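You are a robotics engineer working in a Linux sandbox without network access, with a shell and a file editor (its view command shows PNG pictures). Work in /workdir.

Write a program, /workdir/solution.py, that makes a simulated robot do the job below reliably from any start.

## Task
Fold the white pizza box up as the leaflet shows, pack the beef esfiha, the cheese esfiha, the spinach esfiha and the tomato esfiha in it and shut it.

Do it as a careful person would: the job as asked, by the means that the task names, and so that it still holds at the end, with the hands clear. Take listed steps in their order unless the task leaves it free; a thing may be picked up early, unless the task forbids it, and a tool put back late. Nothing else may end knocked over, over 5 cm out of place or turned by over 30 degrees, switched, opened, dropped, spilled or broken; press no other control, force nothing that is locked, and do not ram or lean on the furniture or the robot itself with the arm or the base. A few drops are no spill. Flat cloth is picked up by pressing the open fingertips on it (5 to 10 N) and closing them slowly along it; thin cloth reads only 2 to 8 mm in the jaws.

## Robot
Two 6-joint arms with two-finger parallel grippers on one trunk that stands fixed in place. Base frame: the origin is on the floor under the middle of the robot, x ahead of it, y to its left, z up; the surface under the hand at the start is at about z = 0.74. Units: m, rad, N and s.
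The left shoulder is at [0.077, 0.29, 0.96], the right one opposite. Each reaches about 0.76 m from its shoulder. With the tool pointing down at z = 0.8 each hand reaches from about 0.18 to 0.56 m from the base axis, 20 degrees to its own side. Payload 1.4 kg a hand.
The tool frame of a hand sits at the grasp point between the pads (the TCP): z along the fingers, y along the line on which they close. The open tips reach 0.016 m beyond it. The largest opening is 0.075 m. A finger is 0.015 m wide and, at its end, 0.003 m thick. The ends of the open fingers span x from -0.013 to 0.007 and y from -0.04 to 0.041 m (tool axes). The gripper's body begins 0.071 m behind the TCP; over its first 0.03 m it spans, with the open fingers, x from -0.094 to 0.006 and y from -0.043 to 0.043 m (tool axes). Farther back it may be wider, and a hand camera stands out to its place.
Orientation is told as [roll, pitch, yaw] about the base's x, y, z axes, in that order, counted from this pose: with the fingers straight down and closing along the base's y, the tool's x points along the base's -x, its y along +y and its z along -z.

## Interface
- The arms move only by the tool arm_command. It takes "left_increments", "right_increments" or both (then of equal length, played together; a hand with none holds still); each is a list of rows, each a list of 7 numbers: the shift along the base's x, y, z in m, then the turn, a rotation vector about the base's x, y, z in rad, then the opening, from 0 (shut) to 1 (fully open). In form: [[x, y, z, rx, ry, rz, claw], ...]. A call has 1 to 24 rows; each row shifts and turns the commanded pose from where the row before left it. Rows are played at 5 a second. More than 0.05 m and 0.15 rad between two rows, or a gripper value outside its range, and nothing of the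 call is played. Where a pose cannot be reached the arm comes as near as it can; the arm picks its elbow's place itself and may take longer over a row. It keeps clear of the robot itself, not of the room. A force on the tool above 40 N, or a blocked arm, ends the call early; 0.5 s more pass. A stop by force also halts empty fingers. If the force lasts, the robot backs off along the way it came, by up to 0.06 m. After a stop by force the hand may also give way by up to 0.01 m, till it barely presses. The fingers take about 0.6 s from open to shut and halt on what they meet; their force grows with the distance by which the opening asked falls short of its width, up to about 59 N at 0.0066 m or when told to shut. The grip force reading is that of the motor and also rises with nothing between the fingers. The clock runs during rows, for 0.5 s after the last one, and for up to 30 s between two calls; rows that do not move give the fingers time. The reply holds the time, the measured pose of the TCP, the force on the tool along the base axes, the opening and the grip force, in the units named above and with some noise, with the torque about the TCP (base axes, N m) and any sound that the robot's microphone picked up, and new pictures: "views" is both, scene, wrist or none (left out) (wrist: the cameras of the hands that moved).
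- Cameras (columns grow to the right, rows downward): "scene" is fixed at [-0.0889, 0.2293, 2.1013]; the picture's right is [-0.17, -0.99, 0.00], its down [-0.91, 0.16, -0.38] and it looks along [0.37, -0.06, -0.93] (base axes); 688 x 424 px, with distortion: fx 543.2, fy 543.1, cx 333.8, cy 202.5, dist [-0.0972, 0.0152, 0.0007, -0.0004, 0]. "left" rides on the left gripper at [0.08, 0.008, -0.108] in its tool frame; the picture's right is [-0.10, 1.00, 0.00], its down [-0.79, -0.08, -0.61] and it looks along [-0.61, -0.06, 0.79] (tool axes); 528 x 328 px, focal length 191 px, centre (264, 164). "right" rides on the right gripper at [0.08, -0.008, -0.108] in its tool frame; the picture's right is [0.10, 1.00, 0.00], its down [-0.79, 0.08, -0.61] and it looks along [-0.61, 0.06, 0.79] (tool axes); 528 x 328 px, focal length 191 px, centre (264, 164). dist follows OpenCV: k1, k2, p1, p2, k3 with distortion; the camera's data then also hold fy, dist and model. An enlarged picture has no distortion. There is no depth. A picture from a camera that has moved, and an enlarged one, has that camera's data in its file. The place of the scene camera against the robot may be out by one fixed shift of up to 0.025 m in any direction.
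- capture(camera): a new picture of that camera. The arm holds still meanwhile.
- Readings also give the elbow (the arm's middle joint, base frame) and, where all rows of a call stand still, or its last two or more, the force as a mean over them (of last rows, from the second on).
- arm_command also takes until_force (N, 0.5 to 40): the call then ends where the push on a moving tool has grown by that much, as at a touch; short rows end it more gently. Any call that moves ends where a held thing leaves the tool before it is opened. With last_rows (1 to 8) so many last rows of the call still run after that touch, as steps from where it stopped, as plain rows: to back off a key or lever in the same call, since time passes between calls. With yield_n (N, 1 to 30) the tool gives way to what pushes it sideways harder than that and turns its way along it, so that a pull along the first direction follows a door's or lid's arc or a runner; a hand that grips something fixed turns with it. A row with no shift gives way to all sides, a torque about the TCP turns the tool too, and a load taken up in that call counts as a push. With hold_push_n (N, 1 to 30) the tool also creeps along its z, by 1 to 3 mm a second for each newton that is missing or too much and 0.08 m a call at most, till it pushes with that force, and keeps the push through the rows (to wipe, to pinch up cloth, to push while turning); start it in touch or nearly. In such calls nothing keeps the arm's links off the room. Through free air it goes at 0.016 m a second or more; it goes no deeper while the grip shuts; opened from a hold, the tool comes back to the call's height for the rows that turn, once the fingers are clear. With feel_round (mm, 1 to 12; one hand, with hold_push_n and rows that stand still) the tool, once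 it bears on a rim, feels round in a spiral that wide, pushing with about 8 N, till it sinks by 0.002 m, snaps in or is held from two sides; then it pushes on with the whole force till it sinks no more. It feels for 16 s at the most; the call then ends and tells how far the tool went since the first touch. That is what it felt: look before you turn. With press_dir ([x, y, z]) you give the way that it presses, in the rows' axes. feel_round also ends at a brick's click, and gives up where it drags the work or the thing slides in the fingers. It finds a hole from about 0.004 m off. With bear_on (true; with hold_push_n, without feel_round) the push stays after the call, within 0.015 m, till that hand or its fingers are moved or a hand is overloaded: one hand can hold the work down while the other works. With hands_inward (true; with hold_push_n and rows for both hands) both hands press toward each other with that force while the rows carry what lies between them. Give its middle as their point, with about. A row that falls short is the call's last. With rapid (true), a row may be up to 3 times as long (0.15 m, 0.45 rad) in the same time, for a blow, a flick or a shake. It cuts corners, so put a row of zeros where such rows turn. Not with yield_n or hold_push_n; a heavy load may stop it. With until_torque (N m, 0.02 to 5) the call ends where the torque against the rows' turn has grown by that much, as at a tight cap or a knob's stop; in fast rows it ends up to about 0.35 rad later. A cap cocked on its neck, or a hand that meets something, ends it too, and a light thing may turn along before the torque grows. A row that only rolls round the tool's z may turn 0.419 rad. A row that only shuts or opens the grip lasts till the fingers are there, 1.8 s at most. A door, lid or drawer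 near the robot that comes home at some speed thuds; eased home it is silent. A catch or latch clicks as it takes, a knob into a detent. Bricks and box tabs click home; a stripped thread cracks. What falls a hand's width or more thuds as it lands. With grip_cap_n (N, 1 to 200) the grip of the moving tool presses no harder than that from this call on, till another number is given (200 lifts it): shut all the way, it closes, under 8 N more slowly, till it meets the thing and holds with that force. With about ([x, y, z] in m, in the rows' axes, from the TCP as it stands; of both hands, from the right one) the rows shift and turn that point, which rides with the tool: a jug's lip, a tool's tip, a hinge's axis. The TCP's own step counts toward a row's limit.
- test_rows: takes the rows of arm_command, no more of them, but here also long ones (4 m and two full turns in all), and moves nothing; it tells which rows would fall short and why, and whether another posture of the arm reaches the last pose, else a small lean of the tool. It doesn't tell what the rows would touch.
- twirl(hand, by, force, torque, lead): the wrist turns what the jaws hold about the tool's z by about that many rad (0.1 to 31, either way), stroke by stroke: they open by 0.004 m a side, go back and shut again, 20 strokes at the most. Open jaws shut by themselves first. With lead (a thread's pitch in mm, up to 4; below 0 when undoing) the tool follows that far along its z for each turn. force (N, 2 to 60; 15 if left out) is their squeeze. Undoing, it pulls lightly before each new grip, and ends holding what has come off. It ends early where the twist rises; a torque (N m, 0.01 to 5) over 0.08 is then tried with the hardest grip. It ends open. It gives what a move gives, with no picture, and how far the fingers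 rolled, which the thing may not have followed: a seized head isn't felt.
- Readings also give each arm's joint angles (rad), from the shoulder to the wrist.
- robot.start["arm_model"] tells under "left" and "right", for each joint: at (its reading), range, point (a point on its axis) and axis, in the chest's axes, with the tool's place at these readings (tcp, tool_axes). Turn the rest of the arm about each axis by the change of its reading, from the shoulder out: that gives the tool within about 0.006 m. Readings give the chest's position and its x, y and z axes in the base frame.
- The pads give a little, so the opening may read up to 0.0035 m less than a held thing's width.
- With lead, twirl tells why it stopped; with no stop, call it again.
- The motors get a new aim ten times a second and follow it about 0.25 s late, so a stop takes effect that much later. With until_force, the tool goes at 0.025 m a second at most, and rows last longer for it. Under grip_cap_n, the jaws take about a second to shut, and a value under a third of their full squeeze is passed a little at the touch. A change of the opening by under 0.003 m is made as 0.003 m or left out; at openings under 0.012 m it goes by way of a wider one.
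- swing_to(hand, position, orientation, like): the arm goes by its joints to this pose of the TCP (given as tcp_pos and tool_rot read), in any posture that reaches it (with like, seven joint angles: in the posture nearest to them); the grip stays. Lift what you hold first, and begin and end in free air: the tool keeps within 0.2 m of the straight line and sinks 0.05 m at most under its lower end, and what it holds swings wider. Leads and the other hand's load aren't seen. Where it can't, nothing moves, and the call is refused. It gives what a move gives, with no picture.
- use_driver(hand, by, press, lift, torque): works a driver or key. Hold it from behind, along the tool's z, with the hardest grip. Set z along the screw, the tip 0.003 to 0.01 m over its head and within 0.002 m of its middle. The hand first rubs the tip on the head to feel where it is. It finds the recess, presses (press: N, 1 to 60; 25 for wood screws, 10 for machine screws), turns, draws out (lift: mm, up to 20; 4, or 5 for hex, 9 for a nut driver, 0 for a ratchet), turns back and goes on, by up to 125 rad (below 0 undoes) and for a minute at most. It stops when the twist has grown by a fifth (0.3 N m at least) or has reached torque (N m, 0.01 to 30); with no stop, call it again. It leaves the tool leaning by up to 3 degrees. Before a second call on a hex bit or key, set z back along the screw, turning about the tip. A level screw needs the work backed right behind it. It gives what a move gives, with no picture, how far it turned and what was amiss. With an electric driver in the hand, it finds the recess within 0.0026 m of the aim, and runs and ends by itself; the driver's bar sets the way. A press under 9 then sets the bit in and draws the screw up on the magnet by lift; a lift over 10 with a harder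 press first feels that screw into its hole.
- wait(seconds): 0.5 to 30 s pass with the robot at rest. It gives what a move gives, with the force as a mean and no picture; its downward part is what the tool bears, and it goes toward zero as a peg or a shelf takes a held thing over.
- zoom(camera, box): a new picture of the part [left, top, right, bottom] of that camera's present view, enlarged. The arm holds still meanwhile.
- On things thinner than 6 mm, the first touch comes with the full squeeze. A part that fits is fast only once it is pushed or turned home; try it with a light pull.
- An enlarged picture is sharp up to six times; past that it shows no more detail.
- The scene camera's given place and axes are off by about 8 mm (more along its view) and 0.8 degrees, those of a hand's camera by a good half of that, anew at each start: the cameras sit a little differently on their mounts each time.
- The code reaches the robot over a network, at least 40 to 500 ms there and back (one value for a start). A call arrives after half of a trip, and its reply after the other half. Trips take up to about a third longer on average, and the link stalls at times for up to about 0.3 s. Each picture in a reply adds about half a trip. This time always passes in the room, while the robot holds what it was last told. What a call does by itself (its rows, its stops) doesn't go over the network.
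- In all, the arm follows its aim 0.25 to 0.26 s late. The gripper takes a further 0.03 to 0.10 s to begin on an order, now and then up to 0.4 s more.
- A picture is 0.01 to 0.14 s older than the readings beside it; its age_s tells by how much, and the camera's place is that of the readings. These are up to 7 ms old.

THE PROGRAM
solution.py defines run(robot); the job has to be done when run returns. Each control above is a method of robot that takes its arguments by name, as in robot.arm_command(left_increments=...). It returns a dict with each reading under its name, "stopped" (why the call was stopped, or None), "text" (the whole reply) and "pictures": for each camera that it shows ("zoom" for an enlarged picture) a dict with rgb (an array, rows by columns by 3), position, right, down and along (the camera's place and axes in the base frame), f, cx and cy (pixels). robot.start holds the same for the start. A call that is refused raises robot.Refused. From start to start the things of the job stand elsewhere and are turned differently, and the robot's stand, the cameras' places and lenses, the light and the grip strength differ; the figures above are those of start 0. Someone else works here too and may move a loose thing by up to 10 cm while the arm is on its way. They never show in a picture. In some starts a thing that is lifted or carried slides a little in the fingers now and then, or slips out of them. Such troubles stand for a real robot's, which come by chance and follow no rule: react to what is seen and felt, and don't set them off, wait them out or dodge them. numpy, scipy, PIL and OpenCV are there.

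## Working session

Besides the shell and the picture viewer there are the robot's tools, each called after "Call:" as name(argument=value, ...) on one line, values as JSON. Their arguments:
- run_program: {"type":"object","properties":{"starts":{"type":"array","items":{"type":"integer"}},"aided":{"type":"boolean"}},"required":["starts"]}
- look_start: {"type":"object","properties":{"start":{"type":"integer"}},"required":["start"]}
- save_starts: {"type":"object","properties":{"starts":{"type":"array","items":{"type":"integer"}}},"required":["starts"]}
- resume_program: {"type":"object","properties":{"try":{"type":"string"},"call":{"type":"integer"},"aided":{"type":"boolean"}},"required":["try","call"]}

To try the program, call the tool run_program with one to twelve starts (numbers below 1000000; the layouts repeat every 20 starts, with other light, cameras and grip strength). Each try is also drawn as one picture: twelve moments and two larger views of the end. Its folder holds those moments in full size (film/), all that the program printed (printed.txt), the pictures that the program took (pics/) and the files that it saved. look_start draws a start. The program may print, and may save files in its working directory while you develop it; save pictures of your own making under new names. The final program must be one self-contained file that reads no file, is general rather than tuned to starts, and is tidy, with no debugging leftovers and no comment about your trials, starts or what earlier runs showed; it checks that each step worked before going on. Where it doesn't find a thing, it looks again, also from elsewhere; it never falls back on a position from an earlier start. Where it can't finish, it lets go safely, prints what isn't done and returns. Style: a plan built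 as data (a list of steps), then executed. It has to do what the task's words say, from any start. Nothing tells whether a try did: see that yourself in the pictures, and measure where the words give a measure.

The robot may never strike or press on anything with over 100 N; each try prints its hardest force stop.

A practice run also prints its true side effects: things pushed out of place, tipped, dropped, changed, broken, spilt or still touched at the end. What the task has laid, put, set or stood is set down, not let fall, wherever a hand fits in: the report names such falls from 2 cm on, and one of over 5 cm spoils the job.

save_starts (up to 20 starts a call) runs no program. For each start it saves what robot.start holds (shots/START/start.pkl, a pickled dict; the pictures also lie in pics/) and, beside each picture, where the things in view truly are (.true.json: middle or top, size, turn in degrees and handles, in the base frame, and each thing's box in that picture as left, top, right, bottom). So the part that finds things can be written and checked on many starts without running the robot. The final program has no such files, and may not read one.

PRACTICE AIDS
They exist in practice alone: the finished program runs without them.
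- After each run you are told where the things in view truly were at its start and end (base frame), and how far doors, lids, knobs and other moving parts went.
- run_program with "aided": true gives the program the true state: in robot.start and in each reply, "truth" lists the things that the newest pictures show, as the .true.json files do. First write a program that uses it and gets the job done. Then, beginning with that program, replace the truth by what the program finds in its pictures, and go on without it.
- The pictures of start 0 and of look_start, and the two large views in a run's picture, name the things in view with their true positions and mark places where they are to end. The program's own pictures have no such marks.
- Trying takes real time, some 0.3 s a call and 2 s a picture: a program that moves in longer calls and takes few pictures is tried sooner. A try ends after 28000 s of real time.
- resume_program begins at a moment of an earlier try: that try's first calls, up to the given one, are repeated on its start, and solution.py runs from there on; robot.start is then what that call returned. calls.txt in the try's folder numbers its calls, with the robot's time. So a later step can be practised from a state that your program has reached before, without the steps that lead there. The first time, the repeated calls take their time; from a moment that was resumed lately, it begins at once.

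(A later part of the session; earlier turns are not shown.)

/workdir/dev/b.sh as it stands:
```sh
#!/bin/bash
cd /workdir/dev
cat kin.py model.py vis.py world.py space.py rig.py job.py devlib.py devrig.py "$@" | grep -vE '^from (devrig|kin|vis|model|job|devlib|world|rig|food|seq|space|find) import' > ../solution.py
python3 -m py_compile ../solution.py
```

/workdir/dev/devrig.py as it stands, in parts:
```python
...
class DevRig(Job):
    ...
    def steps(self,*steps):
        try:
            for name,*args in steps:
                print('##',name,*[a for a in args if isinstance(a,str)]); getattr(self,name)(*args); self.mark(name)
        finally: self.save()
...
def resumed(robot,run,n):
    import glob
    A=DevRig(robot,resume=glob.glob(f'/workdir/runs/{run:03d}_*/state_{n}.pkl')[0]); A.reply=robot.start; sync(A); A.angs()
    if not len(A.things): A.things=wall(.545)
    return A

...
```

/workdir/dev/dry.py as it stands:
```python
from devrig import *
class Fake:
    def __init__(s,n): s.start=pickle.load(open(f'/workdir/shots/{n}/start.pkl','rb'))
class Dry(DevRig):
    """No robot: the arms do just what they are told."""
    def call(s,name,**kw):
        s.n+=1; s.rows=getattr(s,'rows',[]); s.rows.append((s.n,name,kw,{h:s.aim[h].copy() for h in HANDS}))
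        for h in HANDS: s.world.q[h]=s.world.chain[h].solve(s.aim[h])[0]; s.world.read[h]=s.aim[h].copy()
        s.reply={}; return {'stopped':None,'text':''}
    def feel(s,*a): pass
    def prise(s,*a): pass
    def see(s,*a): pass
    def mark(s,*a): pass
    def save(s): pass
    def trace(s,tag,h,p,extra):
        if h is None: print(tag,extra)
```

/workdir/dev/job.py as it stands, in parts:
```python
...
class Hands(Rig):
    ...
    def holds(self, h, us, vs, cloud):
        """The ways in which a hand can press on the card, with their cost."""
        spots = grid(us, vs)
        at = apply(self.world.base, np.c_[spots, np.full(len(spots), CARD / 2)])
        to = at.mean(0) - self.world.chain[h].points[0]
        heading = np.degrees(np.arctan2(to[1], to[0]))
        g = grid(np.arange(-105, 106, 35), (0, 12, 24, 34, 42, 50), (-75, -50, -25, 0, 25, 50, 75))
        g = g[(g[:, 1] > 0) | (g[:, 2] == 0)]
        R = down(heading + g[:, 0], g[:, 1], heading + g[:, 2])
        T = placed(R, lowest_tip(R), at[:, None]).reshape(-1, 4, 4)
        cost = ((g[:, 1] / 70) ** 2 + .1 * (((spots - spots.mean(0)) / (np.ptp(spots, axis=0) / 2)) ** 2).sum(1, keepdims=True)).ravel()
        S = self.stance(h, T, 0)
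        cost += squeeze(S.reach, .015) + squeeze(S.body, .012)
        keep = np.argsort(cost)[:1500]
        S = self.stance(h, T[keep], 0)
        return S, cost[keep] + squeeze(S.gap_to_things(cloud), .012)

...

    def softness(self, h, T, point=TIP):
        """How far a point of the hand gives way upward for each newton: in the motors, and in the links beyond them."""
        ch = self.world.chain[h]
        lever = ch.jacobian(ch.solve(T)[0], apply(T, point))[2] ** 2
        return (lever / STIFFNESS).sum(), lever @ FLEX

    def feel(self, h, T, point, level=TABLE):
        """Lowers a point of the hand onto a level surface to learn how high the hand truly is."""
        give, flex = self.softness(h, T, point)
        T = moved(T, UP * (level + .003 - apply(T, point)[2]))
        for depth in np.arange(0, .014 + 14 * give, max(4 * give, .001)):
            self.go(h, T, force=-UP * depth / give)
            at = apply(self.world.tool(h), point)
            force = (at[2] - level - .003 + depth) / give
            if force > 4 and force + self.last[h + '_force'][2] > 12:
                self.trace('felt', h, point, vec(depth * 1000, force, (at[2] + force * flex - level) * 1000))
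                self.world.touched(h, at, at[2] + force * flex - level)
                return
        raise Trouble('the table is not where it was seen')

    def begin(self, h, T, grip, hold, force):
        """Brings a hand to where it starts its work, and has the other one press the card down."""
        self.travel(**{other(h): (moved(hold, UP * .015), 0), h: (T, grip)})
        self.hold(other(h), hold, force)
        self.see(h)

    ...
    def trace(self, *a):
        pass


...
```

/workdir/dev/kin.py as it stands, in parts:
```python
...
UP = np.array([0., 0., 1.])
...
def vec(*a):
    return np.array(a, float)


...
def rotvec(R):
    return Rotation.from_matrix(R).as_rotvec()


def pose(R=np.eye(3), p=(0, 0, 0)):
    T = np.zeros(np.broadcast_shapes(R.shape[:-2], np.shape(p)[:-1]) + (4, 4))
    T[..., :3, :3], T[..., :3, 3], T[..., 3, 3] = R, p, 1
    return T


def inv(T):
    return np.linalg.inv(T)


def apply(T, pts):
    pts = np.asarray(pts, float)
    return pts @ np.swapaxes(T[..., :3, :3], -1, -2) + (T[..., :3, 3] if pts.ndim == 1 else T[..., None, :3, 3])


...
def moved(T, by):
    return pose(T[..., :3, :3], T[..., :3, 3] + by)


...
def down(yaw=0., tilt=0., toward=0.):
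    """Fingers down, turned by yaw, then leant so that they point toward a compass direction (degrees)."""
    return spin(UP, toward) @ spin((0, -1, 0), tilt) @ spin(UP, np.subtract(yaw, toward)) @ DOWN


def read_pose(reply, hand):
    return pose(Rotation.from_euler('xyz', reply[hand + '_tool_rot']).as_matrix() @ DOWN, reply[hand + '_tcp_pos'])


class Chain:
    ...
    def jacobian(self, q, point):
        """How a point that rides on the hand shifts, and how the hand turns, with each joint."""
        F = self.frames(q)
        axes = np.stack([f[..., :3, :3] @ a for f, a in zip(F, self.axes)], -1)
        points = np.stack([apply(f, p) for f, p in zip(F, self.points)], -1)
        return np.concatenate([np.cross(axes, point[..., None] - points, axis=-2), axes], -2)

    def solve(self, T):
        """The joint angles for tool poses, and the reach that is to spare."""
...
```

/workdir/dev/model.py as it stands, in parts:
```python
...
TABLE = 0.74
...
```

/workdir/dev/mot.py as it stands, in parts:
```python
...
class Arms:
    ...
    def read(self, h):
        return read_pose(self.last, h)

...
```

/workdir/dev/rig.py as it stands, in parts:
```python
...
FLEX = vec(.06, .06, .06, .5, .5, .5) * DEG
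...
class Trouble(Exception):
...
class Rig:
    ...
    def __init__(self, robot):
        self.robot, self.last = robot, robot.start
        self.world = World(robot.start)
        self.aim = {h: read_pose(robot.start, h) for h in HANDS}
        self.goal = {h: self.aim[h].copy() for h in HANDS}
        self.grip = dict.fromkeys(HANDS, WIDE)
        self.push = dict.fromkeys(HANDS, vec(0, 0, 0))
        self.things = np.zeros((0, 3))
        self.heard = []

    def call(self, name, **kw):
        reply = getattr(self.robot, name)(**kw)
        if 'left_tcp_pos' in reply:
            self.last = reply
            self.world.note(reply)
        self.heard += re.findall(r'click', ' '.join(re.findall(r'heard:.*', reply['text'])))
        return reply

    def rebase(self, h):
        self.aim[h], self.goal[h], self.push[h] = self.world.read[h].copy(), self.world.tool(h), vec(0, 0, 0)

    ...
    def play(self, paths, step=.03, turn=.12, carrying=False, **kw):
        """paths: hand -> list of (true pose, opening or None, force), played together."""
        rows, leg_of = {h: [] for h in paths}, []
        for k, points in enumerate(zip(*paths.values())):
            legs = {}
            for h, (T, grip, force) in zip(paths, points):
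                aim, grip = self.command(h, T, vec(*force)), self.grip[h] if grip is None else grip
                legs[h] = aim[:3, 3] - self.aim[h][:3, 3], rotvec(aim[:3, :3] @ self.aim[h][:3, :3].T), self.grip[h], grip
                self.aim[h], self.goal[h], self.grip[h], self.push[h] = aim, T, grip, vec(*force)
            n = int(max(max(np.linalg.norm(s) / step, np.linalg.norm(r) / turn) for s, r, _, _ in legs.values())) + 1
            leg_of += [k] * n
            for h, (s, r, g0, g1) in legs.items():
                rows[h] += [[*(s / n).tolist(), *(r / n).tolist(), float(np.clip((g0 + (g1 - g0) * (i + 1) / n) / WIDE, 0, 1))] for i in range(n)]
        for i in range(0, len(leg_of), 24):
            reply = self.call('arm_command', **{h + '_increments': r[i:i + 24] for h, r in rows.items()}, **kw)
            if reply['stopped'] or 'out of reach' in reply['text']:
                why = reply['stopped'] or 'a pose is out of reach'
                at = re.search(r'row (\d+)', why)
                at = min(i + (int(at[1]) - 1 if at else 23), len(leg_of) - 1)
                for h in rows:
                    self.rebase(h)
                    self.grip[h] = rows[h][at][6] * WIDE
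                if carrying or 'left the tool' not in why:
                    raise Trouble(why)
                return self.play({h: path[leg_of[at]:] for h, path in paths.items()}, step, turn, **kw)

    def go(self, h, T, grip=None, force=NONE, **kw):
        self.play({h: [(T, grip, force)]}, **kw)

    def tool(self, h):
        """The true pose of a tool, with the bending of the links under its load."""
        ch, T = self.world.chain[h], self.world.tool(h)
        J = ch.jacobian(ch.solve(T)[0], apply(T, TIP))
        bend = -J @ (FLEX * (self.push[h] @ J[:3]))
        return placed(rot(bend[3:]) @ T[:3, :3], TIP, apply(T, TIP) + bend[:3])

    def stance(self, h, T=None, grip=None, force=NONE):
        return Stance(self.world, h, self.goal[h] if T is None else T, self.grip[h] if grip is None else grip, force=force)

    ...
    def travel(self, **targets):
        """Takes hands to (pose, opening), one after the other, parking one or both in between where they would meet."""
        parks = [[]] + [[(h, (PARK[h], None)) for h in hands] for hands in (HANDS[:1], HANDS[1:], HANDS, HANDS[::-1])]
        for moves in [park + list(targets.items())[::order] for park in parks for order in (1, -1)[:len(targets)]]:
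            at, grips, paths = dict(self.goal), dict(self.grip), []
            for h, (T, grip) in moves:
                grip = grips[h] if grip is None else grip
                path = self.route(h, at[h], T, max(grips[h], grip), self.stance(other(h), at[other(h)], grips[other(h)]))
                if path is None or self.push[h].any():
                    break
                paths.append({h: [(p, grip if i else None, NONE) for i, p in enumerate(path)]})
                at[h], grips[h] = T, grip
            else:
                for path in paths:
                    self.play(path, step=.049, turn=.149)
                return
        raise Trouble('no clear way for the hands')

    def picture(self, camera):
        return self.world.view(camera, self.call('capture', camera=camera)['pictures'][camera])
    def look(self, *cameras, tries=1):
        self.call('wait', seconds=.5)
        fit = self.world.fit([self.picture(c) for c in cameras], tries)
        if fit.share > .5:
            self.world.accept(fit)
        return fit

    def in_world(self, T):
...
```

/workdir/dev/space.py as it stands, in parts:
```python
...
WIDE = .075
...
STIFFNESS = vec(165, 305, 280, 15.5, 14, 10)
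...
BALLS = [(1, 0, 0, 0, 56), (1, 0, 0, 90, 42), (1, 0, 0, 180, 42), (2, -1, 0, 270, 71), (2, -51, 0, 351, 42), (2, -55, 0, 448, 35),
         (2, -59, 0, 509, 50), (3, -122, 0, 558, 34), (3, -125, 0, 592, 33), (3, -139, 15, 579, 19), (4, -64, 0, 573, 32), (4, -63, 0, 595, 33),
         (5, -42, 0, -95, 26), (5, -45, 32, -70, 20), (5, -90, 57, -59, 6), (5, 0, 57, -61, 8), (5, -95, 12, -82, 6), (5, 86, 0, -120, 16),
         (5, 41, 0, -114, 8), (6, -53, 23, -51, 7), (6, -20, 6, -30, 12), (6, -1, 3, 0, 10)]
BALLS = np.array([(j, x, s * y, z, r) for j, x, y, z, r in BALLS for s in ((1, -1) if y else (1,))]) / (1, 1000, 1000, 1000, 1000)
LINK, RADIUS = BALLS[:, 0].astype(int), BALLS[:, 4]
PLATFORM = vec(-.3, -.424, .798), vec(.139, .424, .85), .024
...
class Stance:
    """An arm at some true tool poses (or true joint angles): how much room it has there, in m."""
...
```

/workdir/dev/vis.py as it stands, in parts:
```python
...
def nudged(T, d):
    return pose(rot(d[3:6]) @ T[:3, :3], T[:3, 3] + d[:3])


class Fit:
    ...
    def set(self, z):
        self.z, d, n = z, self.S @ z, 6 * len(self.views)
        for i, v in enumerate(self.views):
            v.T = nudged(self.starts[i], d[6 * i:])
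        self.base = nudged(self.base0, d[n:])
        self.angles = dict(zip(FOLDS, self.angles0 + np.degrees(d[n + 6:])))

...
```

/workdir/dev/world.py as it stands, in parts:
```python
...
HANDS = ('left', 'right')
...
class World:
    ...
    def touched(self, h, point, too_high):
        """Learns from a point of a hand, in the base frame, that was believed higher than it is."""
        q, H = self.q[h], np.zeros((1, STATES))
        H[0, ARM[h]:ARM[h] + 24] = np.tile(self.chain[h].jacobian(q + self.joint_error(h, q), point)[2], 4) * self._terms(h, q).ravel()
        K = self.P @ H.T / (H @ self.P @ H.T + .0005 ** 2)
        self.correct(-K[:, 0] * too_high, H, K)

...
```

```bash
cd /workdir/dev; cat > t37.py <<'E'
from dry import *
A=Dry(Fake(17),resume='/workdir/runs/054_start17/state_276.pkl'); W=A.world
L=pickle.load(open('../runs/054_start17/log.pkl','rb'))
for e in L[-5:]:
    T=e[6]['left']; q=W.chain['left'].solve(T)[0]
    W2=W; x=W.x.copy(); W.x[:]=0
    S=Stance(W,'left',T,.075); W.x[:]=x
    wrist=S.balls[0][LINK>2]; r=RADIUS[LINK>2]; ch=W.chain['left']
    plat=np.linalg.norm(wrist - np.clip(wrist, *PLATFORM[:2]), axis=-1) - PLATFORM[2]-r
    sh=(np.linalg.norm(wrist[:,None]-S.balls[0][:2],axis=-1)-RADIUS[:2]).min(1)-r
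    print(e[0],T[:3,3]*1000,np.degrees(q),'body %.1f'%(S.body*1000),'plat',round(plat.min()*1000,1),BALLS[LINK>2][plat.argmin()]*1000,'sh',round(sh.min()*1000,1),BALLS[LINK>2][sh.argmin()]*1000)
print(L[-1][3]['text'][:500])
E
python3 t37.py; grep -n "wingF" -B0 -A14 ../runs/054_start17/printed.txt | head -24 | cut -c1-150
```

```text
285 [255.9 364.1 774.1] [-35.    2.2 161.6   1.3  82.8  62.9] body 3.4 plat 7.4 [6000.  -53.   23.  -51.    7.] sh 69.4 [4000.  -64.    0.  573.   32.]
286 [255.8 364.  769.9] [-35.    3.7 161.9  -0.5  82.8  62.9] body 3.4 plat 7.4 [6000.  -53.   23.  -51.    7.] sh 69.8 [4000.  -64.    0.  573.   32.]
287 [251.1 364.1 767.7] [-35.    3.8 162.    0.1  83.7  62.6] body -0.6 plat 3.4 [6000.  -53.   23.  -51.    7.] sh 68.6 [4000.  -64.    0.  573.   32.]
288 [246.3 364.2 765.6] [-35.    4.  162.1   0.7  84.7  62.4] body -4.6 plat -0.6 [6000.  -53.   23.  -51.    7.] sh 67.4 [4000.  -64.    0.  573.   32.]
289 [241.5 364.3 763.7] [-35.    4.1 162.3   1.3  85.6  62.1] body -8.6 plat -4.6 [6000.  -53.   23.  -51.    7.] sh 66.1 [4000.  -64.    0.  573.   32.]
time_s: 497.0
left_tcp_pos: [0.2559, 0.3646, 0.7679]
left_tool_rot: [-0.286, -0.014, 1.688]
left_force: [0.7, 0.6, 10.6]
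left_torque: [-0.01, 0.51, -0.09]
left_opening: 0.0746
left_finger_force: 0.1
left_joint angles: [-0.607, 0.079, 0.0, 2.824, -0.019, 1.449, 1.094]
left_elbow: [0.0931, 0.323, 1.2231]
left hand out of reach, approached as far as the arm can: row 1 (row 1: the arm would meet the robot's body; short by 0.005 m and 0.017 rad)
right_tcp_pos: [0.3359, 0.3014, 0.7643]
right_tool_rot:
7:## crease_wing wingF
8-plan ('left', [1.13], array([ 10.,   1.,   5., -15.]), array([ -9.3, 209. ]))
9-252 see l 0.93 [-1.6  0.8 -0.  -0.2] 
10-258 in l [128.2 227.2  -0.8] F [ 8. -0.  6.]   [0.2 0. ]
11-259 prise l [130.6 227.5   0.9] F [12.  1. -1.] [ 4.   1.6 -2.1]  [0.2 0. ]
12:260 prise l [130.4 227.2   2.9] F [11.  1. -4.] [ 3.8  1.3 -1.6] wingF=3 [0.2 0. ]
13:261 prise l [130.5 227.3   4.9] F [10.  1. -3.] [ 3.9  1.5 -0.1] wingF=6 [0.2 0. ]
14-262 prise l [129.8 227.2   5.3] F [13.  2. -3.] [4.  1.4 0.3]  [0.1 0.5]
15:263 prise l [129.6 227.5   7.2] F [11.  2. -4.] [ 4.2  1.6 -0.4] wingF=10 [0.1 0.5]
16:264 prise l [129.  228.1  10.2] F [12.  1. -4.] [ 4.5  2.3 -1.4] wingF=14 [0.1 0.5]
17:265 prise l [127.8 228.4  15.5] F [13.  1. -6.] [ 4.8  2.5 -0.7] wingF=22 [0.1 0.5]
18:266 prise l [125.5 228.4  20.3] F [11.  1. -3.] [ 4.6  2.5 -0.3] wingF=29 [0.1 0.5]
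19:267 prise l [122.9 228.6  24.6] F [12.  1. -1.] [4.2 2.8 0.5] wingF=36 [0.1 0.5]
20:270 over l [ 56.6 225.2   9. ] F [ 1. -3.  4.]  wingF=169 [0.1 0.5]
21:276 see l 0.82 [-0.8  0.4  0.  -0.3] wingF=94(+5)
22-== crease_wing @call 276
23-## crease_wing wingN
24-plan ('left', [1.39], array([10.,  0., 15., 15.]), array([ 10.2, 188.8]))
25-284 see l 0.87 [-2.2  0.8  0.   0. ] 
26-HEARD 289 left : row 1 (row 1: the arm would meet the robot's body; short by 0.005 m and 0.017 rad)
27-Traceback (most recent call last):
28-  File "<frozen runpy>", line 203, in _run_module_as_main
29-  File "<frozen runpy>", line 88, in _run_code
```

```bash
cd /workdir/dev; python3 - <<'E'
def sub(f,a,b,n=1):
    s=open(f).read(); assert a in s,(f,a); open(f,'w').write(s.replace(a,b) if n==0 else s.replace(a,b,n))
s=open('job.py').read()
i=s.index('    def softness('); j=s.index('    def begin(')
s=s[:i]+'''    def feel(self, h, T, point, level=TABLE):
        """Lowers a point of the hand onto a level surface to learn how high the hand truly is."""
        W, ch = self.world, self.world.chain[h]
        T = moved(T, UP * (level + .003 - apply(T, point)[2]))
        J = ch.jacobian(ch.solve(T)[0], apply(T, point))
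        give = J[:3] / STIFFNESS @ J[:3].T
        step, before = max(4 / inv(give)[2, 2], .001), np.inf
        for depth in np.arange(0, .014 + 14 * give[2, 2], step):
            self.go(h, moved(T, -UP * depth))
            at, torque = apply(W.tool(h), point), STIFFNESS * (W.q[h] - ch.solve(self.aim[h])[0])
            force = (np.linalg.solve(J.T, torque)[2] + self.last[h + '_force'][2]) / 2
            if force > 6 and before - at[2] < .5 * step:
                too_high = at[2] + J[2] @ (FLEX * torque) - level
                self.trace('felt', h, point, vec(depth * 1000, step * 1000, force, too_high * 1000))
                return W.touched(h, at, too_high)
            before = at[2]
        raise Trouble('the table is not where it was seen')

'''+s[j:]
open('job.py','w').write(s)
sub('job.py','''        S = self.stance(h, T, 0)
        cost +=''','''        S = self.stance(h, T, 0, -UP * 22)
        cost +=''')
E
cat > e20.py <<'E'
def run(robot):
    A=resumed(robot,54,276)
    A.travel(left=(pose(down(90),[.28,.45,.84]),WIDE))
    for rows in ([[0,0,0,0,0,0,1]],[[-.02,0,0,0,0,0,1]]*4,[[0,0,0,0,0,0,1]],[[.02,0,0,0,0,0,1]]*4,[[-.02,0,0,0,0,0,1]]*4+[[.02,0,0,0,0,0,1]]*4):
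        r=robot.arm_command(left_increments=rows); print(r['left_tcp_pos'],r['left_tool_rot'],[l[-150:] for l in r['text'].split('\n') if 'reach' in l])
E
./b.sh e20.py
```

```text
(no output)
```

Call:
resume_program(try="054_start17", call=276, aided=true)

```text
start 17: the program ran to its end; ended at 476 s after 6 calls; force stops 0; side effects: none; picture: runs/055_start17/film.png
truly, at the start (base frame, m): white pizza box middle [0.381, 0.153, 0.741], turned 14.0 degrees; beef esfiha middle [0.253, -0.211, 0.752], turned -97.0 degrees; white pizza box inside top [0.381, 0.155, 0.743], turned 14.0 degrees; cheese esfiha middle [0.327, -0.163, 0.752], turned -27.0 degrees; spinach esfiha middle [0.388, -0.227, 0.752], turned 43.0 degrees; tomato esfiha middle [0.462, -0.179, 0.752], turned 113.0 degrees; esfiha tray middle [0.358, -0.195, 0.744], turned -97.0 degrees; white pizza box left side middle [0.269, 0.125, 0.741], turned to 0.0 degrees (shut 90.0, open 0.0); white pizza box left front ear middle [0.299, 0.006, 0.741], turned to -0.0 degrees (shut 90.0, open 0.0); white pizza box front wall middle [0.41, 0.036, 0.741], turned to -0.0 degrees (shut 90.0, open 0.0); white pizza box wall top middle [0.417, 0.009, 0.741], turned to -0.0 degrees (shut 90.0, open 0.0); white pizza box inner wall middle [0.424, -0.017, 0.741], turned to 0.0 degrees (shut 90.0, open 0.0); white pizza box left back ear middle [0.24, 0.242, 0.741], turned to 0.0 degrees (shut 90.0, open 0.0); white pizza box back wall middle [0.352, 0.27, 0.741], turned to -0.0 degrees (shut 90.0, open 0.0); white pizza box right side middle [0.494, 0.181, 0.741], turned to 0.0 degrees (shut 90.0, open 0.0); white pizza box right front ear middle [0.523, 0.062, 0.741], turned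 to -0.0 degrees (shut 90.0, open 0.0)
truly, at the end (base frame, m): white pizza box middle [0.356, 0.103, 0.742], turned 0.0 degrees; beef esfiha middle [0.253, -0.211, 0.752], turned -97.0 degrees; white pizza box inside top [0.356, 0.105, 0.743], turned 0.0 degrees; cheese esfiha middle [0.327, -0.163, 0.752], turned -27.0 degrees; spinach esfiha middle [0.388, -0.227, 0.752], turned 43.0 degrees; tomato esfiha middle [0.462, -0.179, 0.752], turned 113.0 degrees; white pizza box lid middle [0.357, 0.34, 0.741], turned to 0.0 degrees (shut 90.0, open 0.0); white pizza box back wall middle [0.357, 0.224, 0.742], turned to -0.0 degrees (shut 90.0, open 0.0); white pizza box left lid wing middle [0.252, 0.344, 0.742], turned to 0.2 degrees (shut 90.0, open 0.0); white pizza box right lid wing middle [0.443, 0.342, 0.76], turned to 93.6 degrees (shut 90.0, open 0.0); white pizza box left back ear middle [0.291, 0.2, 0.766], turned to 84.2 degrees (shut 90.0, open 0.0); white pizza box lid flap middle [0.358, 0.451, 0.742], turned to 0.1 degrees (shut 90.0, open 0.0); white pizza box right back ear middle [0.422, 0.204, 0.765], turned to 73.0 degrees (shut 90.0, open 0.0); white pizza box left side middle [0.264, 0.104, 0.766], turned to 88.8 degrees (shut 90.0, open 0.0); white pizza box right side middle [0.447, 0.103, 0.766], turned to 90.0 degrees (shut 90.0, open 0.0); white pizza box inner wall middle [0.355, 0.014, 0.767], turned to 98.7 degrees (shut 90.0, open 0.0)
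truly, parts that move: white pizza box left side turns from 90 (shut) to 0 (open) degrees: 0 at the start, 0 to 88.8 on the way, 88.8 at the end; white pizza box left front ear turns from 90 (shut) to 0 (open) degrees: -0 at the start, -0 to -0 on the way, -0 at the end; white pizza box front wall turns from 90 (shut) to 0 (open) degrees: -0 at the start, -0 to 89.6 on the way, 89.5 at the end; white pizza box wall top turns from 90 (shut) to 0 (open) degrees: -0 at the start, -0 to 80.7 on the way, 80.3 at the end; white pizza box inner wall turns from 90 (shut) to 0 (open) degrees: 0 at the start, 0 to 99.7 on the way, 98.7 at the end; white pizza box left back ear turns from 90 (shut) to 0 (open) degrees: 0 at the start, 0 to 84.2 on the way, 84.2 at the end; white pizza box back wall turns from 90 (shut) to 0 (open) degrees: -0 at the start, -0.3 to -0 on the way, -0 at the end; white pizza box right side turns from 90 (shut) to 0 (open) degrees: 0 at the start, 0 to 90 on the way, 90 at the end
[0.2804, 0.4542, 0.838] [-0.021, 0.0, 1.568] []
[0.2019, 0.454, 0.8372] [-0.019, -0.003, 1.565] []
[0.2014, 0.4538, 0.8371] [-0.024, -0.003, 1.567] []
[0.281, 0.4545, 0.8388] [-0.031, -0.003, 1.564] []
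[0.2798, 0.4539, 0.8372] [-0.031, -0.005, 1.564] []
```

```bash
cd /workdir/dev; cat > e20.py <<'E'
def run(robot):
    A=resumed(robot,54,276)
    A.travel(left=(pose(down(90),[.28,.36,.81]),WIDE))
    for rows in ([[0,0,0,0,0,0,1]],[[-.02,0,0,0,0,0,1]]*4,[[0,0,0,0,0,0,1]],[[.02,0,0,0,0,0,1]]*4,[[-.02,0,0,0,0,0,1]]*4+[[.02,0,0,0,0,0,1]]*4):
        r=robot.arm_command(left_increments=rows); print(r['left_tcp_pos'],r['left_tool_rot'],[l[-150:] for l in r['text'].split('\n') if 'reach' in l])
E
./b.sh e20.py
```

```text
(no output)
```

Call:
resume_program(try="054_start17", call=276, aided=true)

```text
start 17: the program ran to its end; ended at 483 s after 8 calls; force stops 0; side effects: none; picture: runs/056_start17/film.png
truly, at the start (base frame, m): white pizza box middle [0.381, 0.153, 0.741], turned 14.0 degrees; beef esfiha middle [0.253, -0.211, 0.752], turned -97.0 degrees; white pizza box inside top [0.381, 0.155, 0.743], turned 14.0 degrees; cheese esfiha middle [0.327, -0.163, 0.752], turned -27.0 degrees; spinach esfiha middle [0.388, -0.227, 0.752], turned 43.0 degrees; tomato esfiha middle [0.462, -0.179, 0.752], turned 113.0 degrees; esfiha tray middle [0.358, -0.195, 0.744], turned -97.0 degrees; white pizza box left side middle [0.269, 0.125, 0.741], turned to 0.0 degrees (shut 90.0, open 0.0); white pizza box left front ear middle [0.299, 0.006, 0.741], turned to -0.0 degrees (shut 90.0, open 0.0); white pizza box front wall middle [0.41, 0.036, 0.741], turned to -0.0 degrees (shut 90.0, open 0.0); white pizza box wall top middle [0.417, 0.009, 0.741], turned to -0.0 degrees (shut 90.0, open 0.0); white pizza box inner wall middle [0.424, -0.017, 0.741], turned to 0.0 degrees (shut 90.0, open 0.0); white pizza box left back ear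 middle [0.24, 0.242, 0.741], turned to 0.0 degrees (shut 90.0, open 0.0); white pizza box back wall middle [0.352, 0.27, 0.741], turned to -0.0 degrees (shut 90.0, open 0.0); white pizza box right side middle [0.494, 0.181, 0.741], turned to 0.0 degrees (shut 90.0, open 0.0); white pizza box right front ear middle [0.523, 0.062, 0.741], turned to -0.0 degrees (shut 90.0, open 0.0)
truly, at the end (base frame, m): white pizza box middle [0.356, 0.103, 0.742], turned 0.0 degrees; beef esfiha middle [0.253, -0.211, 0.752], turned -97.0 degrees; white pizza box inside top [0.356, 0.105, 0.743], turned 0.0 degrees; cheese esfiha middle [0.327, -0.163, 0.752], turned -27.0 degrees; spinach esfiha middle [0.388, -0.227, 0.752], turned 43.0 degrees; tomato esfiha middle [0.462, -0.179, 0.752], turned 113.0 degrees; white pizza box lid middle [0.357, 0.34, 0.741], turned to 0.0 degrees (shut 90.0, open 0.0); white pizza box left lid wing middle [0.252, 0.344, 0.742], turned to 0.2 degrees (shut 90.0, open 0.0); white pizza box lid flap middle [0.358, 0.451, 0.742], turned to 0.1 degrees (shut 90.0, open 0.0); white pizza box right lid wing middle [0.443, 0.342, 0.76], turned to 93.6 degrees (shut 90.0, open 0.0); white pizza box back wall middle [0.357, 0.224, 0.742], turned to -0.0 degrees (shut 90.0, open 0.0); white pizza box left back ear middle [0.291, 0.2, 0.766], turned to 84.2 degrees (shut 90.0, open 0.0); white pizza box right back ear middle [0.422, 0.204, 0.765], turned to 73.0 degrees (shut 90.0, open 0.0); white pizza box left side middle [0.264, 0.104, 0.766], turned to 88.8 degrees (shut 90.0, open 0.0); white pizza box right side middle [0.447, 0.103, 0.766], turned to 90.0 degrees (shut 90.0, open 0.0); esfiha tray middle [0.358, -0.195, 0.744], turned -97.0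 degrees
truly, parts that move: white pizza box left side turns from 90 (shut) to 0 (open) degrees: 0 at the start, 0 to 88.8 on the way, 88.8 at the end; white pizza box left front ear turns from 90 (shut) to 0 (open) degrees: -0 at the start, -0 to -0 on the way, -0 at the end; white pizza box front wall turns from 90 (shut) to 0 (open) degrees: -0 at the start, -0 to -0 on the way, -0 at the end; white pizza box wall top turns from 90 (shut) to 0 (open) degrees: -0 at the start, -0 to -0 on the way, -0 at the end; white pizza box inner wall turns from 90 (shut) to 0 (open) degrees: 0 at the start, 0 to 0 on the way, 0 at the end; white pizza box left back ear turns from 90 (shut) to 0 (open) degrees: 0 at the start, 0 to 84.2 on the way, 84.2 at the end; white pizza box back wall turns from 90 (shut) to 0 (open) degrees: -0 at the start, -0 to -0 on the way, -0 at the end; white pizza box right side turns from 90 (shut) to 0 (open) degrees: 0 at the start, 0 to 90 on the way, 90 at the end
[0.2814, 0.3599, 0.8087] [-0.026, 0.009, 1.565] []
[0.2261, 0.3616, 0.8089] [-0.025, 0.005, 1.564] ["left hand out of reach, approached as far as the arm can: row 3 (row 3: the arm would meet the robot's body; short by 0.005 m and 0.0 rad)"]
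[0.226, 0.3615, 0.8089] [-0.024, 0.005, 1.565] []
[0.307, 0.3607, 0.8095] [-0.032, 0.007, 1.56] []
[0.3075, 0.36, 0.8074] [-0.032, 0.007, 1.56] []
```

```bash
cd /workdir/dev; cat > ed.py <<'E'
def sub(f,a,b,n=1):
    s=open(f).read(); assert a in s,(f,a); open(f,'w').write(s.replace(a,b) if n==0 else s.replace(a,b,n))
def between(f,a,b,new):
    s=open(f).read(); i=s.index(a); j=s.index(b,i) if b else len(s); open(f,'w').write(s[:i]+new+s[j:])
E
python3 - <<'E'
from ed import *
sub('rig.py','''            if reply['stopped'] or 'out of reach' in reply['text']:
''','''            short = re.findall(r'(left|right) hand out of reach.*?row (\\d+).*?short by ([\\d.]+) m', reply['text'])
            self.astray |= {h for h, _, _ in short}
            if reply['stopped'] or any(float(m) + np.linalg.norm(np.sum(rows[h][i:i + 24][int(k):] + [[0] * 7], 0)[:3]) > .009 for h, k, m in short):
''')
sub('rig.py','''        self.heard = []
''','''        self.heard, self.astray = [], set()
''')
sub('rig.py','''                    self.play(path, step=.049, turn=.149)
''','''                    self.play(path, step=.049, turn=.149)
                    for h in self.astray & set(path):
                        self.astray.remove(h)
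                        self.rebase(h)
''')
E
cat > e18.py <<'E'
def run(robot):
    A=resumed(robot,54,276); A.mute=('prise',)
    A.steps(('crease_wing','wingN'),('raise_lid',),('crease_flap',))
E
./b.sh e18.py
```

```text
(no output)
```

Call:
resume_program(try="054_start17", call=276, aided=true)

```text
start 17: the program crashed; ended at 497 s after 16 calls; force stops 1, the hardest at 48 N; side effects: esfiha box lid is still touched; picture: runs/057_start17/film.png
truly, at the start (base frame, m): white pizza box middle [0.381, 0.153, 0.741], turned 14.0 degrees; beef esfiha middle [0.253, -0.211, 0.752], turned -97.0 degrees; white pizza box inside top [0.381, 0.155, 0.743], turned 14.0 degrees; cheese esfiha middle [0.327, -0.163, 0.752], turned -27.0 degrees; spinach esfiha middle [0.388, -0.227, 0.752], turned 43.0 degrees; tomato esfiha middle [0.462, -0.179, 0.752], turned 113.0 degrees; esfiha tray middle [0.358, -0.195, 0.744], turned -97.0 degrees; white pizza box left side middle [0.269, 0.125, 0.741], turned to 0.0 degrees (shut 90.0, open 0.0); white pizza box left front ear middle [0.299, 0.006, 0.741], turned to -0.0 degrees (shut 90.0, open 0.0); white pizza box front wall middle [0.41, 0.036, 0.741], turned to -0.0 degrees (shut 90.0, open 0.0); white pizza box wall top middle [0.417, 0.009, 0.741], turned to -0.0 degrees (shut 90.0, open 0.0); white pizza box inner wall middle [0.424, -0.017, 0.741], turned to 0.0 degrees (shut 90.0, open 0.0); white pizza box left back ear middle [0.24, 0.242, 0.741], turned to 0.0 degrees (shut 90.0, open 0.0); white pizza box back wall middle [0.352, 0.27, 0.741], turned to -0.0 degrees (shut 90.0, open 0.0); white pizza box right side middle [0.494, 0.181, 0.741], turned to 0.0 degrees (shut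 90.0, open 0.0); white pizza box right front ear middle [0.523, 0.062, 0.741], turned to -0.0 degrees (shut 90.0, open 0.0)
truly, at the end (base frame, m): white pizza box middle [0.357, 0.107, 0.742], turned -1.0 degrees; beef esfiha middle [0.253, -0.211, 0.752], turned -97.0 degrees; white pizza box inside top [0.357, 0.109, 0.743], turned -1.0 degrees; cheese esfiha middle [0.327, -0.163, 0.752], turned -27.0 degrees; spinach esfiha middle [0.388, -0.227, 0.752], turned 43.0 degrees; tomato esfiha middle [0.462, -0.179, 0.752], turned 113.0 degrees; white pizza box left lid wing middle [0.253, 0.347, 0.742], turned to 0.2 degrees (shut 90.0, open 0.0); white pizza box lid middle [0.359, 0.343, 0.741], turned to 0.0 degrees (shut 90.0, open 0.0); white pizza box back wall middle [0.358, 0.228, 0.742], turned to -0.0 degrees (shut 90.0, open 0.0); white pizza box right lid wing middle [0.445, 0.346, 0.76], turned to 93.6 degrees (shut 90.0, open 0.0); white pizza box right back ear middle [0.424, 0.207, 0.766], turned to 73.0 degrees (shut 90.0, open 0.0); white pizza box left back ear middle [0.293, 0.203, 0.766], turned to 84.2 degrees (shut 90.0, open 0.0); white pizza box lid flap middle [0.36, 0.454, 0.742], turned to 0.1 degrees (shut 90.0, open 0.0); white pizza box left side middle [0.265, 0.108, 0.766], turned to 88.7 degrees (shut 90.0, open 0.0); white pizza box right side middle [0.449, 0.106, 0.766], turned to 90.0 degrees (shut 90.0, open 0.0); white pizza box inner wall middle [0.356, 0.017, 0.767], turned to 98.7 degrees (shut 90.0, open 0.0)
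truly, parts that move: white pizza box left side turns from 90 (shut) to 0 (open) degrees: 0 at the start, 0 to 88.8 on the way, 88.7 at the end; white pizza box left front ear turns from 90 (shut) to 0 (open) degrees: -0 at the start, -0 to -0 on the way, -0 at the end; white pizza box front wall turns from 90 (shut) to 0 (open) degrees: -0 at the start, -0 to -0 on the way, -0 at the end; white pizza box wall top turns from 90 (shut) to 0 (open) degrees: -0 at the start, -0 to -0 on the way, -0 at the end; white pizza box inner wall turns from 90 (shut) to 0 (open) degrees: 0 at the start, 0 to 98.7 on the way, 98.7 at the end; white pizza box left back ear turns from 90 (shut) to 0 (open) degrees: 0 at the start, 0 to 84.2 on the way, 84.2 at the end; white pizza box back wall turns from 90 (shut) to 0 (open) degrees: -0 at the start, -0.1 to -0 on the way, -0 at the end; white pizza box right side turns from 90 (shut) to 0 (open) degrees: 0 at the start, 0 to 90 on the way, 90 at the end
## crease_wing wingN
plan ('left', [1.48], array([10.,  0., 15., 15.]), array([  0.2, 190.8]))
282 felt r [  3.3 189.7   1.4] F [-1. -4.  4.] [10.8  3.6  6.3 -0.1]  [1.7 3. ]
285 see l 0.77 [-2.3 -1.9  0.   0.2] 
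STOP 292 stopped in row 1 (left hand): the force on the tool passed its limit at 48 N (the readings
Traceback (most recent call last):
  File "solution.py", line 1323, in run
    A.steps(('crease_wing','wingN'),('raise_lid',),('crease_flap',))
    ~~~~~~~^^^^^^^^^^^^^^^^^^^^^^^^^^^^^^^^^^^^^^^^^^^^^^^^^^^^^^^^^
  File "solution.py", line 1290, in steps
    print('##',name,*[a for a in args if isinstance(a,str)]); getattr(self,name)(*args); self.mark(name)
                                                              ~~~~~~~~~~~~~~~~~~^^^^^^^
  File "solution.py", line 1046, in crease_wing
    self.fold_over(name, 160, np.sign(PANELS[name][1][0]) * vec(.025, .01, -.01), (.175, .19, .205, .22), ['left'])
    ~~~~~~~~~~~~~~^^^^^^^^^^^^^^^^^^^^^^^^^^^^^^^^^^^^^^^^^^^^^^^^^^^^^^^^^^^^^^^^^^^^^^^^^^^^^^^^^^^^^^^^^^^^^^^^^
  File "solution.py", line 1027, in fold_over
    self.prise(h, grasp, [{name: a} for a in (0, 11, 17, 24, 31, 37)], 13, lever)
    ~~~~~~~~~~^^^^^^^^^^^^^^^^^^^^^^^^^^^^^^^^^^^^^^^^^^^^^^^^^^^^^^^^^^^^^^^^^^^
  File "solution.py", line 991, in prise
    self.feel(h, self.in_world(outside), corner + (1 - 2 * grasp.flip) * vec(0, .003, 0))
    ~~~~~~~~~^^^^^^^^^^^^^^^^^^^^^^^^^^^^^^^^^^^^^^^^^^^^^^^^^^^^^^^^^^^^^^^^^^^^^^^^^^^^
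  File "solution.py", line 939, in feel
    self.go(h, moved(T, -UP * depth))
    ~~~~~~~^^^^^^^^^^^^^^^^^^^^^^^^^^
  File "solution.py", line 758, in go
    self.play({h: [(T, grip, force)]}, **kw)
    ~~~~~~~~~^^^^^^^^^^^^^^^^^^^^^^^^^^^^^^^
  File "solution.py", line 754, in play
    raise Trouble(why)
<run_path>.Trouble: stopped in row 1 (left hand): the force on the tool passed its limit at 48 N (the readings are from after the stop); the commanded pose is now the measured one
```

```bash
cd /workdir/dev; cat lg.py; python3 lg.py 57 277 292 left | cut -c1-170; python3 lg.py 57 277 284 right | cut -c1-170
```

```text
import sys,glob
from dry import *
run=int(sys.argv[1]); a,b=int(sys.argv[2]),int(sys.argv[3]); h=sys.argv[4]
L=pickle.load(open(glob.glob(f'/workdir/runs/{run:03d}_*/log.pkl')[0],'rb'))
for n,name,kw,r,before,pics,aim in L:
    if a<=n<=b and h+'_tcp_pos' in r: print(n,name,kw,'aim',aim[h][:3,3]*1000,'read',np.array(r[h+'_tcp_pos'])*1000,'F',r[h+'_force'],'q',np.round(np.degrees(np.array(r[h+'_joint angles'])[JOINTS])),r['stopped'] or '')
277 arm_command {} aim [438.7 329.4 823.5] read [439.7 330.5 820.1] F [0.6, -0.7, -1.9] q [-17.  41.  90.  57.  76.  72.] 
278 arm_command {} aim [256.6 353.2 801.1] read [258.5 353.6 798.2] F [0.3, -0.1, 1.7] q [-33.  -5. 158.  12.  81.  58.] 
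279 arm_command {} aim [256.6 353.2 801.1] read [258.  353.4 798. ] F [1.1, 0.2, 0.4] q [-33.  -5. 159.  12.  81.  58.] 
280 arm_command {} aim [256.6 353.2 801.1] read [258.  353.3 798. ] F [0.9, 0.0, 1.7] q [-33.  -5. 159.  12.  81.  58.] 
281 arm_command {} aim [256.6 353.2 801.1] read [258.  353.3 797.9] F [0.4, 0.5, 0.4] q [-33.  -5. 159.  12.  81.  58.] 
282 arm_command {} aim [256.6 353.2 801.1] read [258.  353.3 797.9] F [0.3, -0.4, 0.4] q [-33.  -5. 159.  12.  81.  58.] 
283 arm_command {} aim [256.6 353.2 801.1] read [257.7 353.3 797.7] F [0.5, -0.8, 0.9] q [-33.  -5. 159.  12.  81.  58.] 
284 wait {'seconds': 0.5} aim [256.6 353.2 801.1] read [257.7 353.3 797.7] F [0.4, 0.7, 1.4] q [-33.  -5. 159.  12.  81.  58.] 
286 arm_command {} aim [258.1 368.4 774. ] read [258.5 368.3 771.6] F [-1.4, -1.7, 1.2] q [-36.   4. 160.   1.  83.  62.] 
287 arm_command {} aim [258.  368.4 769.9] read [258.5 367.7 767.7] F [-4.4, 0.7, 15.2] q [-35.   5. 161.  -1.  83.  62.] 
288 arm_command {} aim [257.9 368.4 768.9] read [258.2 368.  767.8] F [-2.1, -0.3, 12.4] q [-36.   5. 161.  -1.  83.  62.] 
289 arm_command {} aim [257.9 368.3 767.9] read [258.1 367.6 767.5] F [-2.5, 2.8, 20.2] q [-36.   6. 161.  -1.  83.  62.] 
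290 arm_command {} aim [257.9 368.3 766.9] read [257.9 367.1 766.6] F [-6.2, 3.8, 30.3] q [-35.   6. 161.  -1.  83.  62.] 
291 arm_command {} aim [257.9 368.3 765.9] read [256.8 366.3 765.3] F [-6.6, 3.1, 34.4] q [-35.   6. 160.  -1.  83.  62.] 
292 arm_command {} aim [257.9 368.3 764.9] read [258.1 367.6 767.3] F [-3.8, 1.7, 22.5] q [-36.   6. 160.   0.  82.  62.] stopped in row 1 (left hand): the force on the t
277 arm_command {} aim [342.6 308.8 794.4] read [342.1 308.7 796.2] F [1.8, 3.2, 1.1] q [ 65.  71.  47.  25.  76. -98.] 
278 arm_command {} aim [342.6 308.8 794.4] read [342.1 307.8 794.8] F [-0.5, -2.0, 0.3] q [ 65.  71.  47.  24.  76. -98.] 
279 arm_command {} aim [342.6 308.9 782.5] read [342.1 307.4 783.1] F [2.8, 6.9, -1.2] q [ 65.  72.  47.  23.  76. -98.] 
280 arm_command {} aim [342.7 309.  778.9] read [341.8 307.7 779.7] F [-1.6, -4.6, 1.7] q [ 65.  72.  47.  23.  76. -98.] 
281 arm_command {} aim [342.7 309.  775.3] read [342.3 309.7 779.2] F [-2.3, -4.8, 2.5] q [ 65.  73.  47.  22.  76. -98.] 
282 arm_command {} aim [342.7 309.1 771.8] read [342.5 311.4 778.5] F [-1.5, -3.7, 3.7] q [ 65.  73.  47.  21.  76. -98.] 
283 arm_command {} aim [311.9 239.1 702.6] read [338.5 304.5 765.8] F [1.8, 2.4, 22.6] q [ 65.  73.  48.  21.  76. -98.] 
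284 wait {'seconds': 0.5} aim [311.9 239.1 702.6] read [338.4 304.5 765.7] F [0.6, 3.1, 22.2] q [ 65.  73.  48.  21.  76. -98.] 
```

```bash
cd /workdir/dev; cat > t38.py <<'E'
from dry import *
import glob
A=Dry(Fake(17),resume='/workdir/runs/054_start17/state_276.pkl'); W=A.world
for run in (8,28,36,40,49,51,53,54):
    L=pickle.load(open(glob.glob(f'/workdir/runs/{run:03d}_*/log.pkl')[0],'rb'))
    for h in HANDS:
        D=[]
        for e in L:
            if len(e)<7: continue
            n,name,kw,r,b,p,aim=e
            if name=='wait' and np.linalg.norm(r[h+'_force'])<6 and r[h+'_tcp_pos'][2]>.79:
                T=read_pose(r,h); D.append(np.r_[(T-aim[h])[:3,3]*1000,np.degrees(rotvec(T[:3,:3]@aim[h][:3,:3].T))])
        if D: print(run,h,len(D),np.mean(D,0),np.std(D,0))
E
python3 t38.py
```

```text
28 left 1 [ 1.8  0.5  0.2  0.3 -0.2 -0.3] [0. 0. 0. 0. 0. 0.]
28 right 1 [1.5 0.9 1.5 0.2 0.1 0. ] [0. 0. 0. 0. 0. 0.]
36 left 1 [ 0.3 -2.  -1.7 -0.  -0.2  0.2] [0. 0. 0. 0. 0. 0.]
36 right 2 [-1.3 -0.4  0.2  0.   0.  -0. ] [0.7 0.8 0.4 0.  0.2 0.1]
40 left 6 [ 0.3 -1.2 -2.   0.  -0.1 -0.2] [0.6 0.6 0.8 0.1 0.1 0.1]
40 right 3 [-1.1  0.9 -0.   0.2 -0.1 -0.1] [0.8 1.5 1.3 0.4 0.2 0.7]
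51 left 4 [ 0.5  0.5 -1.1 -0.2  0.1 -0.1] [1.  1.4 1.4 0.1 0.1 0.2]
51 right 3 [-0.4  0.9  0.3  0.   0.1 -0.1] [0.1 0.3 1.  0.1 0.2 0.2]
53 left 5 [ 1.6  0.7 -2.5  0.1 -0.2  0.1] [0.4 0.5 0.5 0.2 0.2 0.2]
53 right 5 [0.6 0.8 0.8 0.2 0.2 0.1] [1.  0.9 1.1 0.  0.2 0.1]
54 left 5 [-0.6  0.2 -2.3  0.1  0.1 -0.2] [1.4 0.5 1.2 0.1 0.1 0.1]
54 right 3 [-0.4  0.2 -0.   0.   0.  -0.2] [0.4 0.6 1.3 0.1 0.3 0.1]
```

```bash
cd /workdir/dev; python3 - <<'E'
from ed import *
between('job.py','    def feel(','    def begin(','''    def feel(self, h, T, point, level=TABLE):
        """Lowers a point of the hand onto a level surface to learn how high the hand truly is."""
        W, ch = self.world, self.world.chain[h]
        lever = ch.jacobian(ch.solve(T)[0], apply(T, point))[2] ** 2
        give, flex = (lever / STIFFNESS).sum(), lever @ FLEX
        height, force = level + .003, 0
        while height > level - .012:
            self.go(h, moved(T, UP * (height - apply(T, point)[2])), force=-UP * force)
            at, read = apply(W.tool(h), point), self.last[h + '_force'][2]
            borne = (force + (at[2] - height) / give + read) / 2
            if force and (borne > 6 and read > 3 or read > 12):
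                self.trace('felt', h, point, vec(force, borne, (at[2] + max(borne, read) * flex - level) * 1000))
                return W.touched(h, at, at[2] + max(borne, read) * flex - level)
            height, force = height - (force >= 8) * max(4 * give, .001), min(force + 4, 8)
        raise Trouble('the table is not where it was seen')

''')
sub('job.py','while height > level - .012:','while height > level - .012 - 6 * give:')
sub('rig.py','''            self.astray |= {h for h, _, _ in short}
''','')
sub('rig.py','self.heard, self.astray = [], set()','self.heard = []')
sub('rig.py','''                    for h in self.astray & set(path):
                        self.astray.remove(h)
                        self.rebase(h)
''','')
sub('rig.py','''        self.call('wait', seconds=.5)
''','''        self.call('wait', seconds=.5)
        for h in HANDS:
            off = np.r_[(self.world.read[h] - self.aim[h])[:3, 3], rotvec(self.world.read[h][:3, :3] @ self.aim[h][:3, :3].T)]
            if not self.push[h].any():
                self.aim[h] = nudged(self.aim[h], off * np.clip(np.linalg.norm(off * (1, 1, 1, .2, .2, .2)) / .008, .2, 1))
''')
E
./b.sh e18.py
```

```text
(no output)
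```

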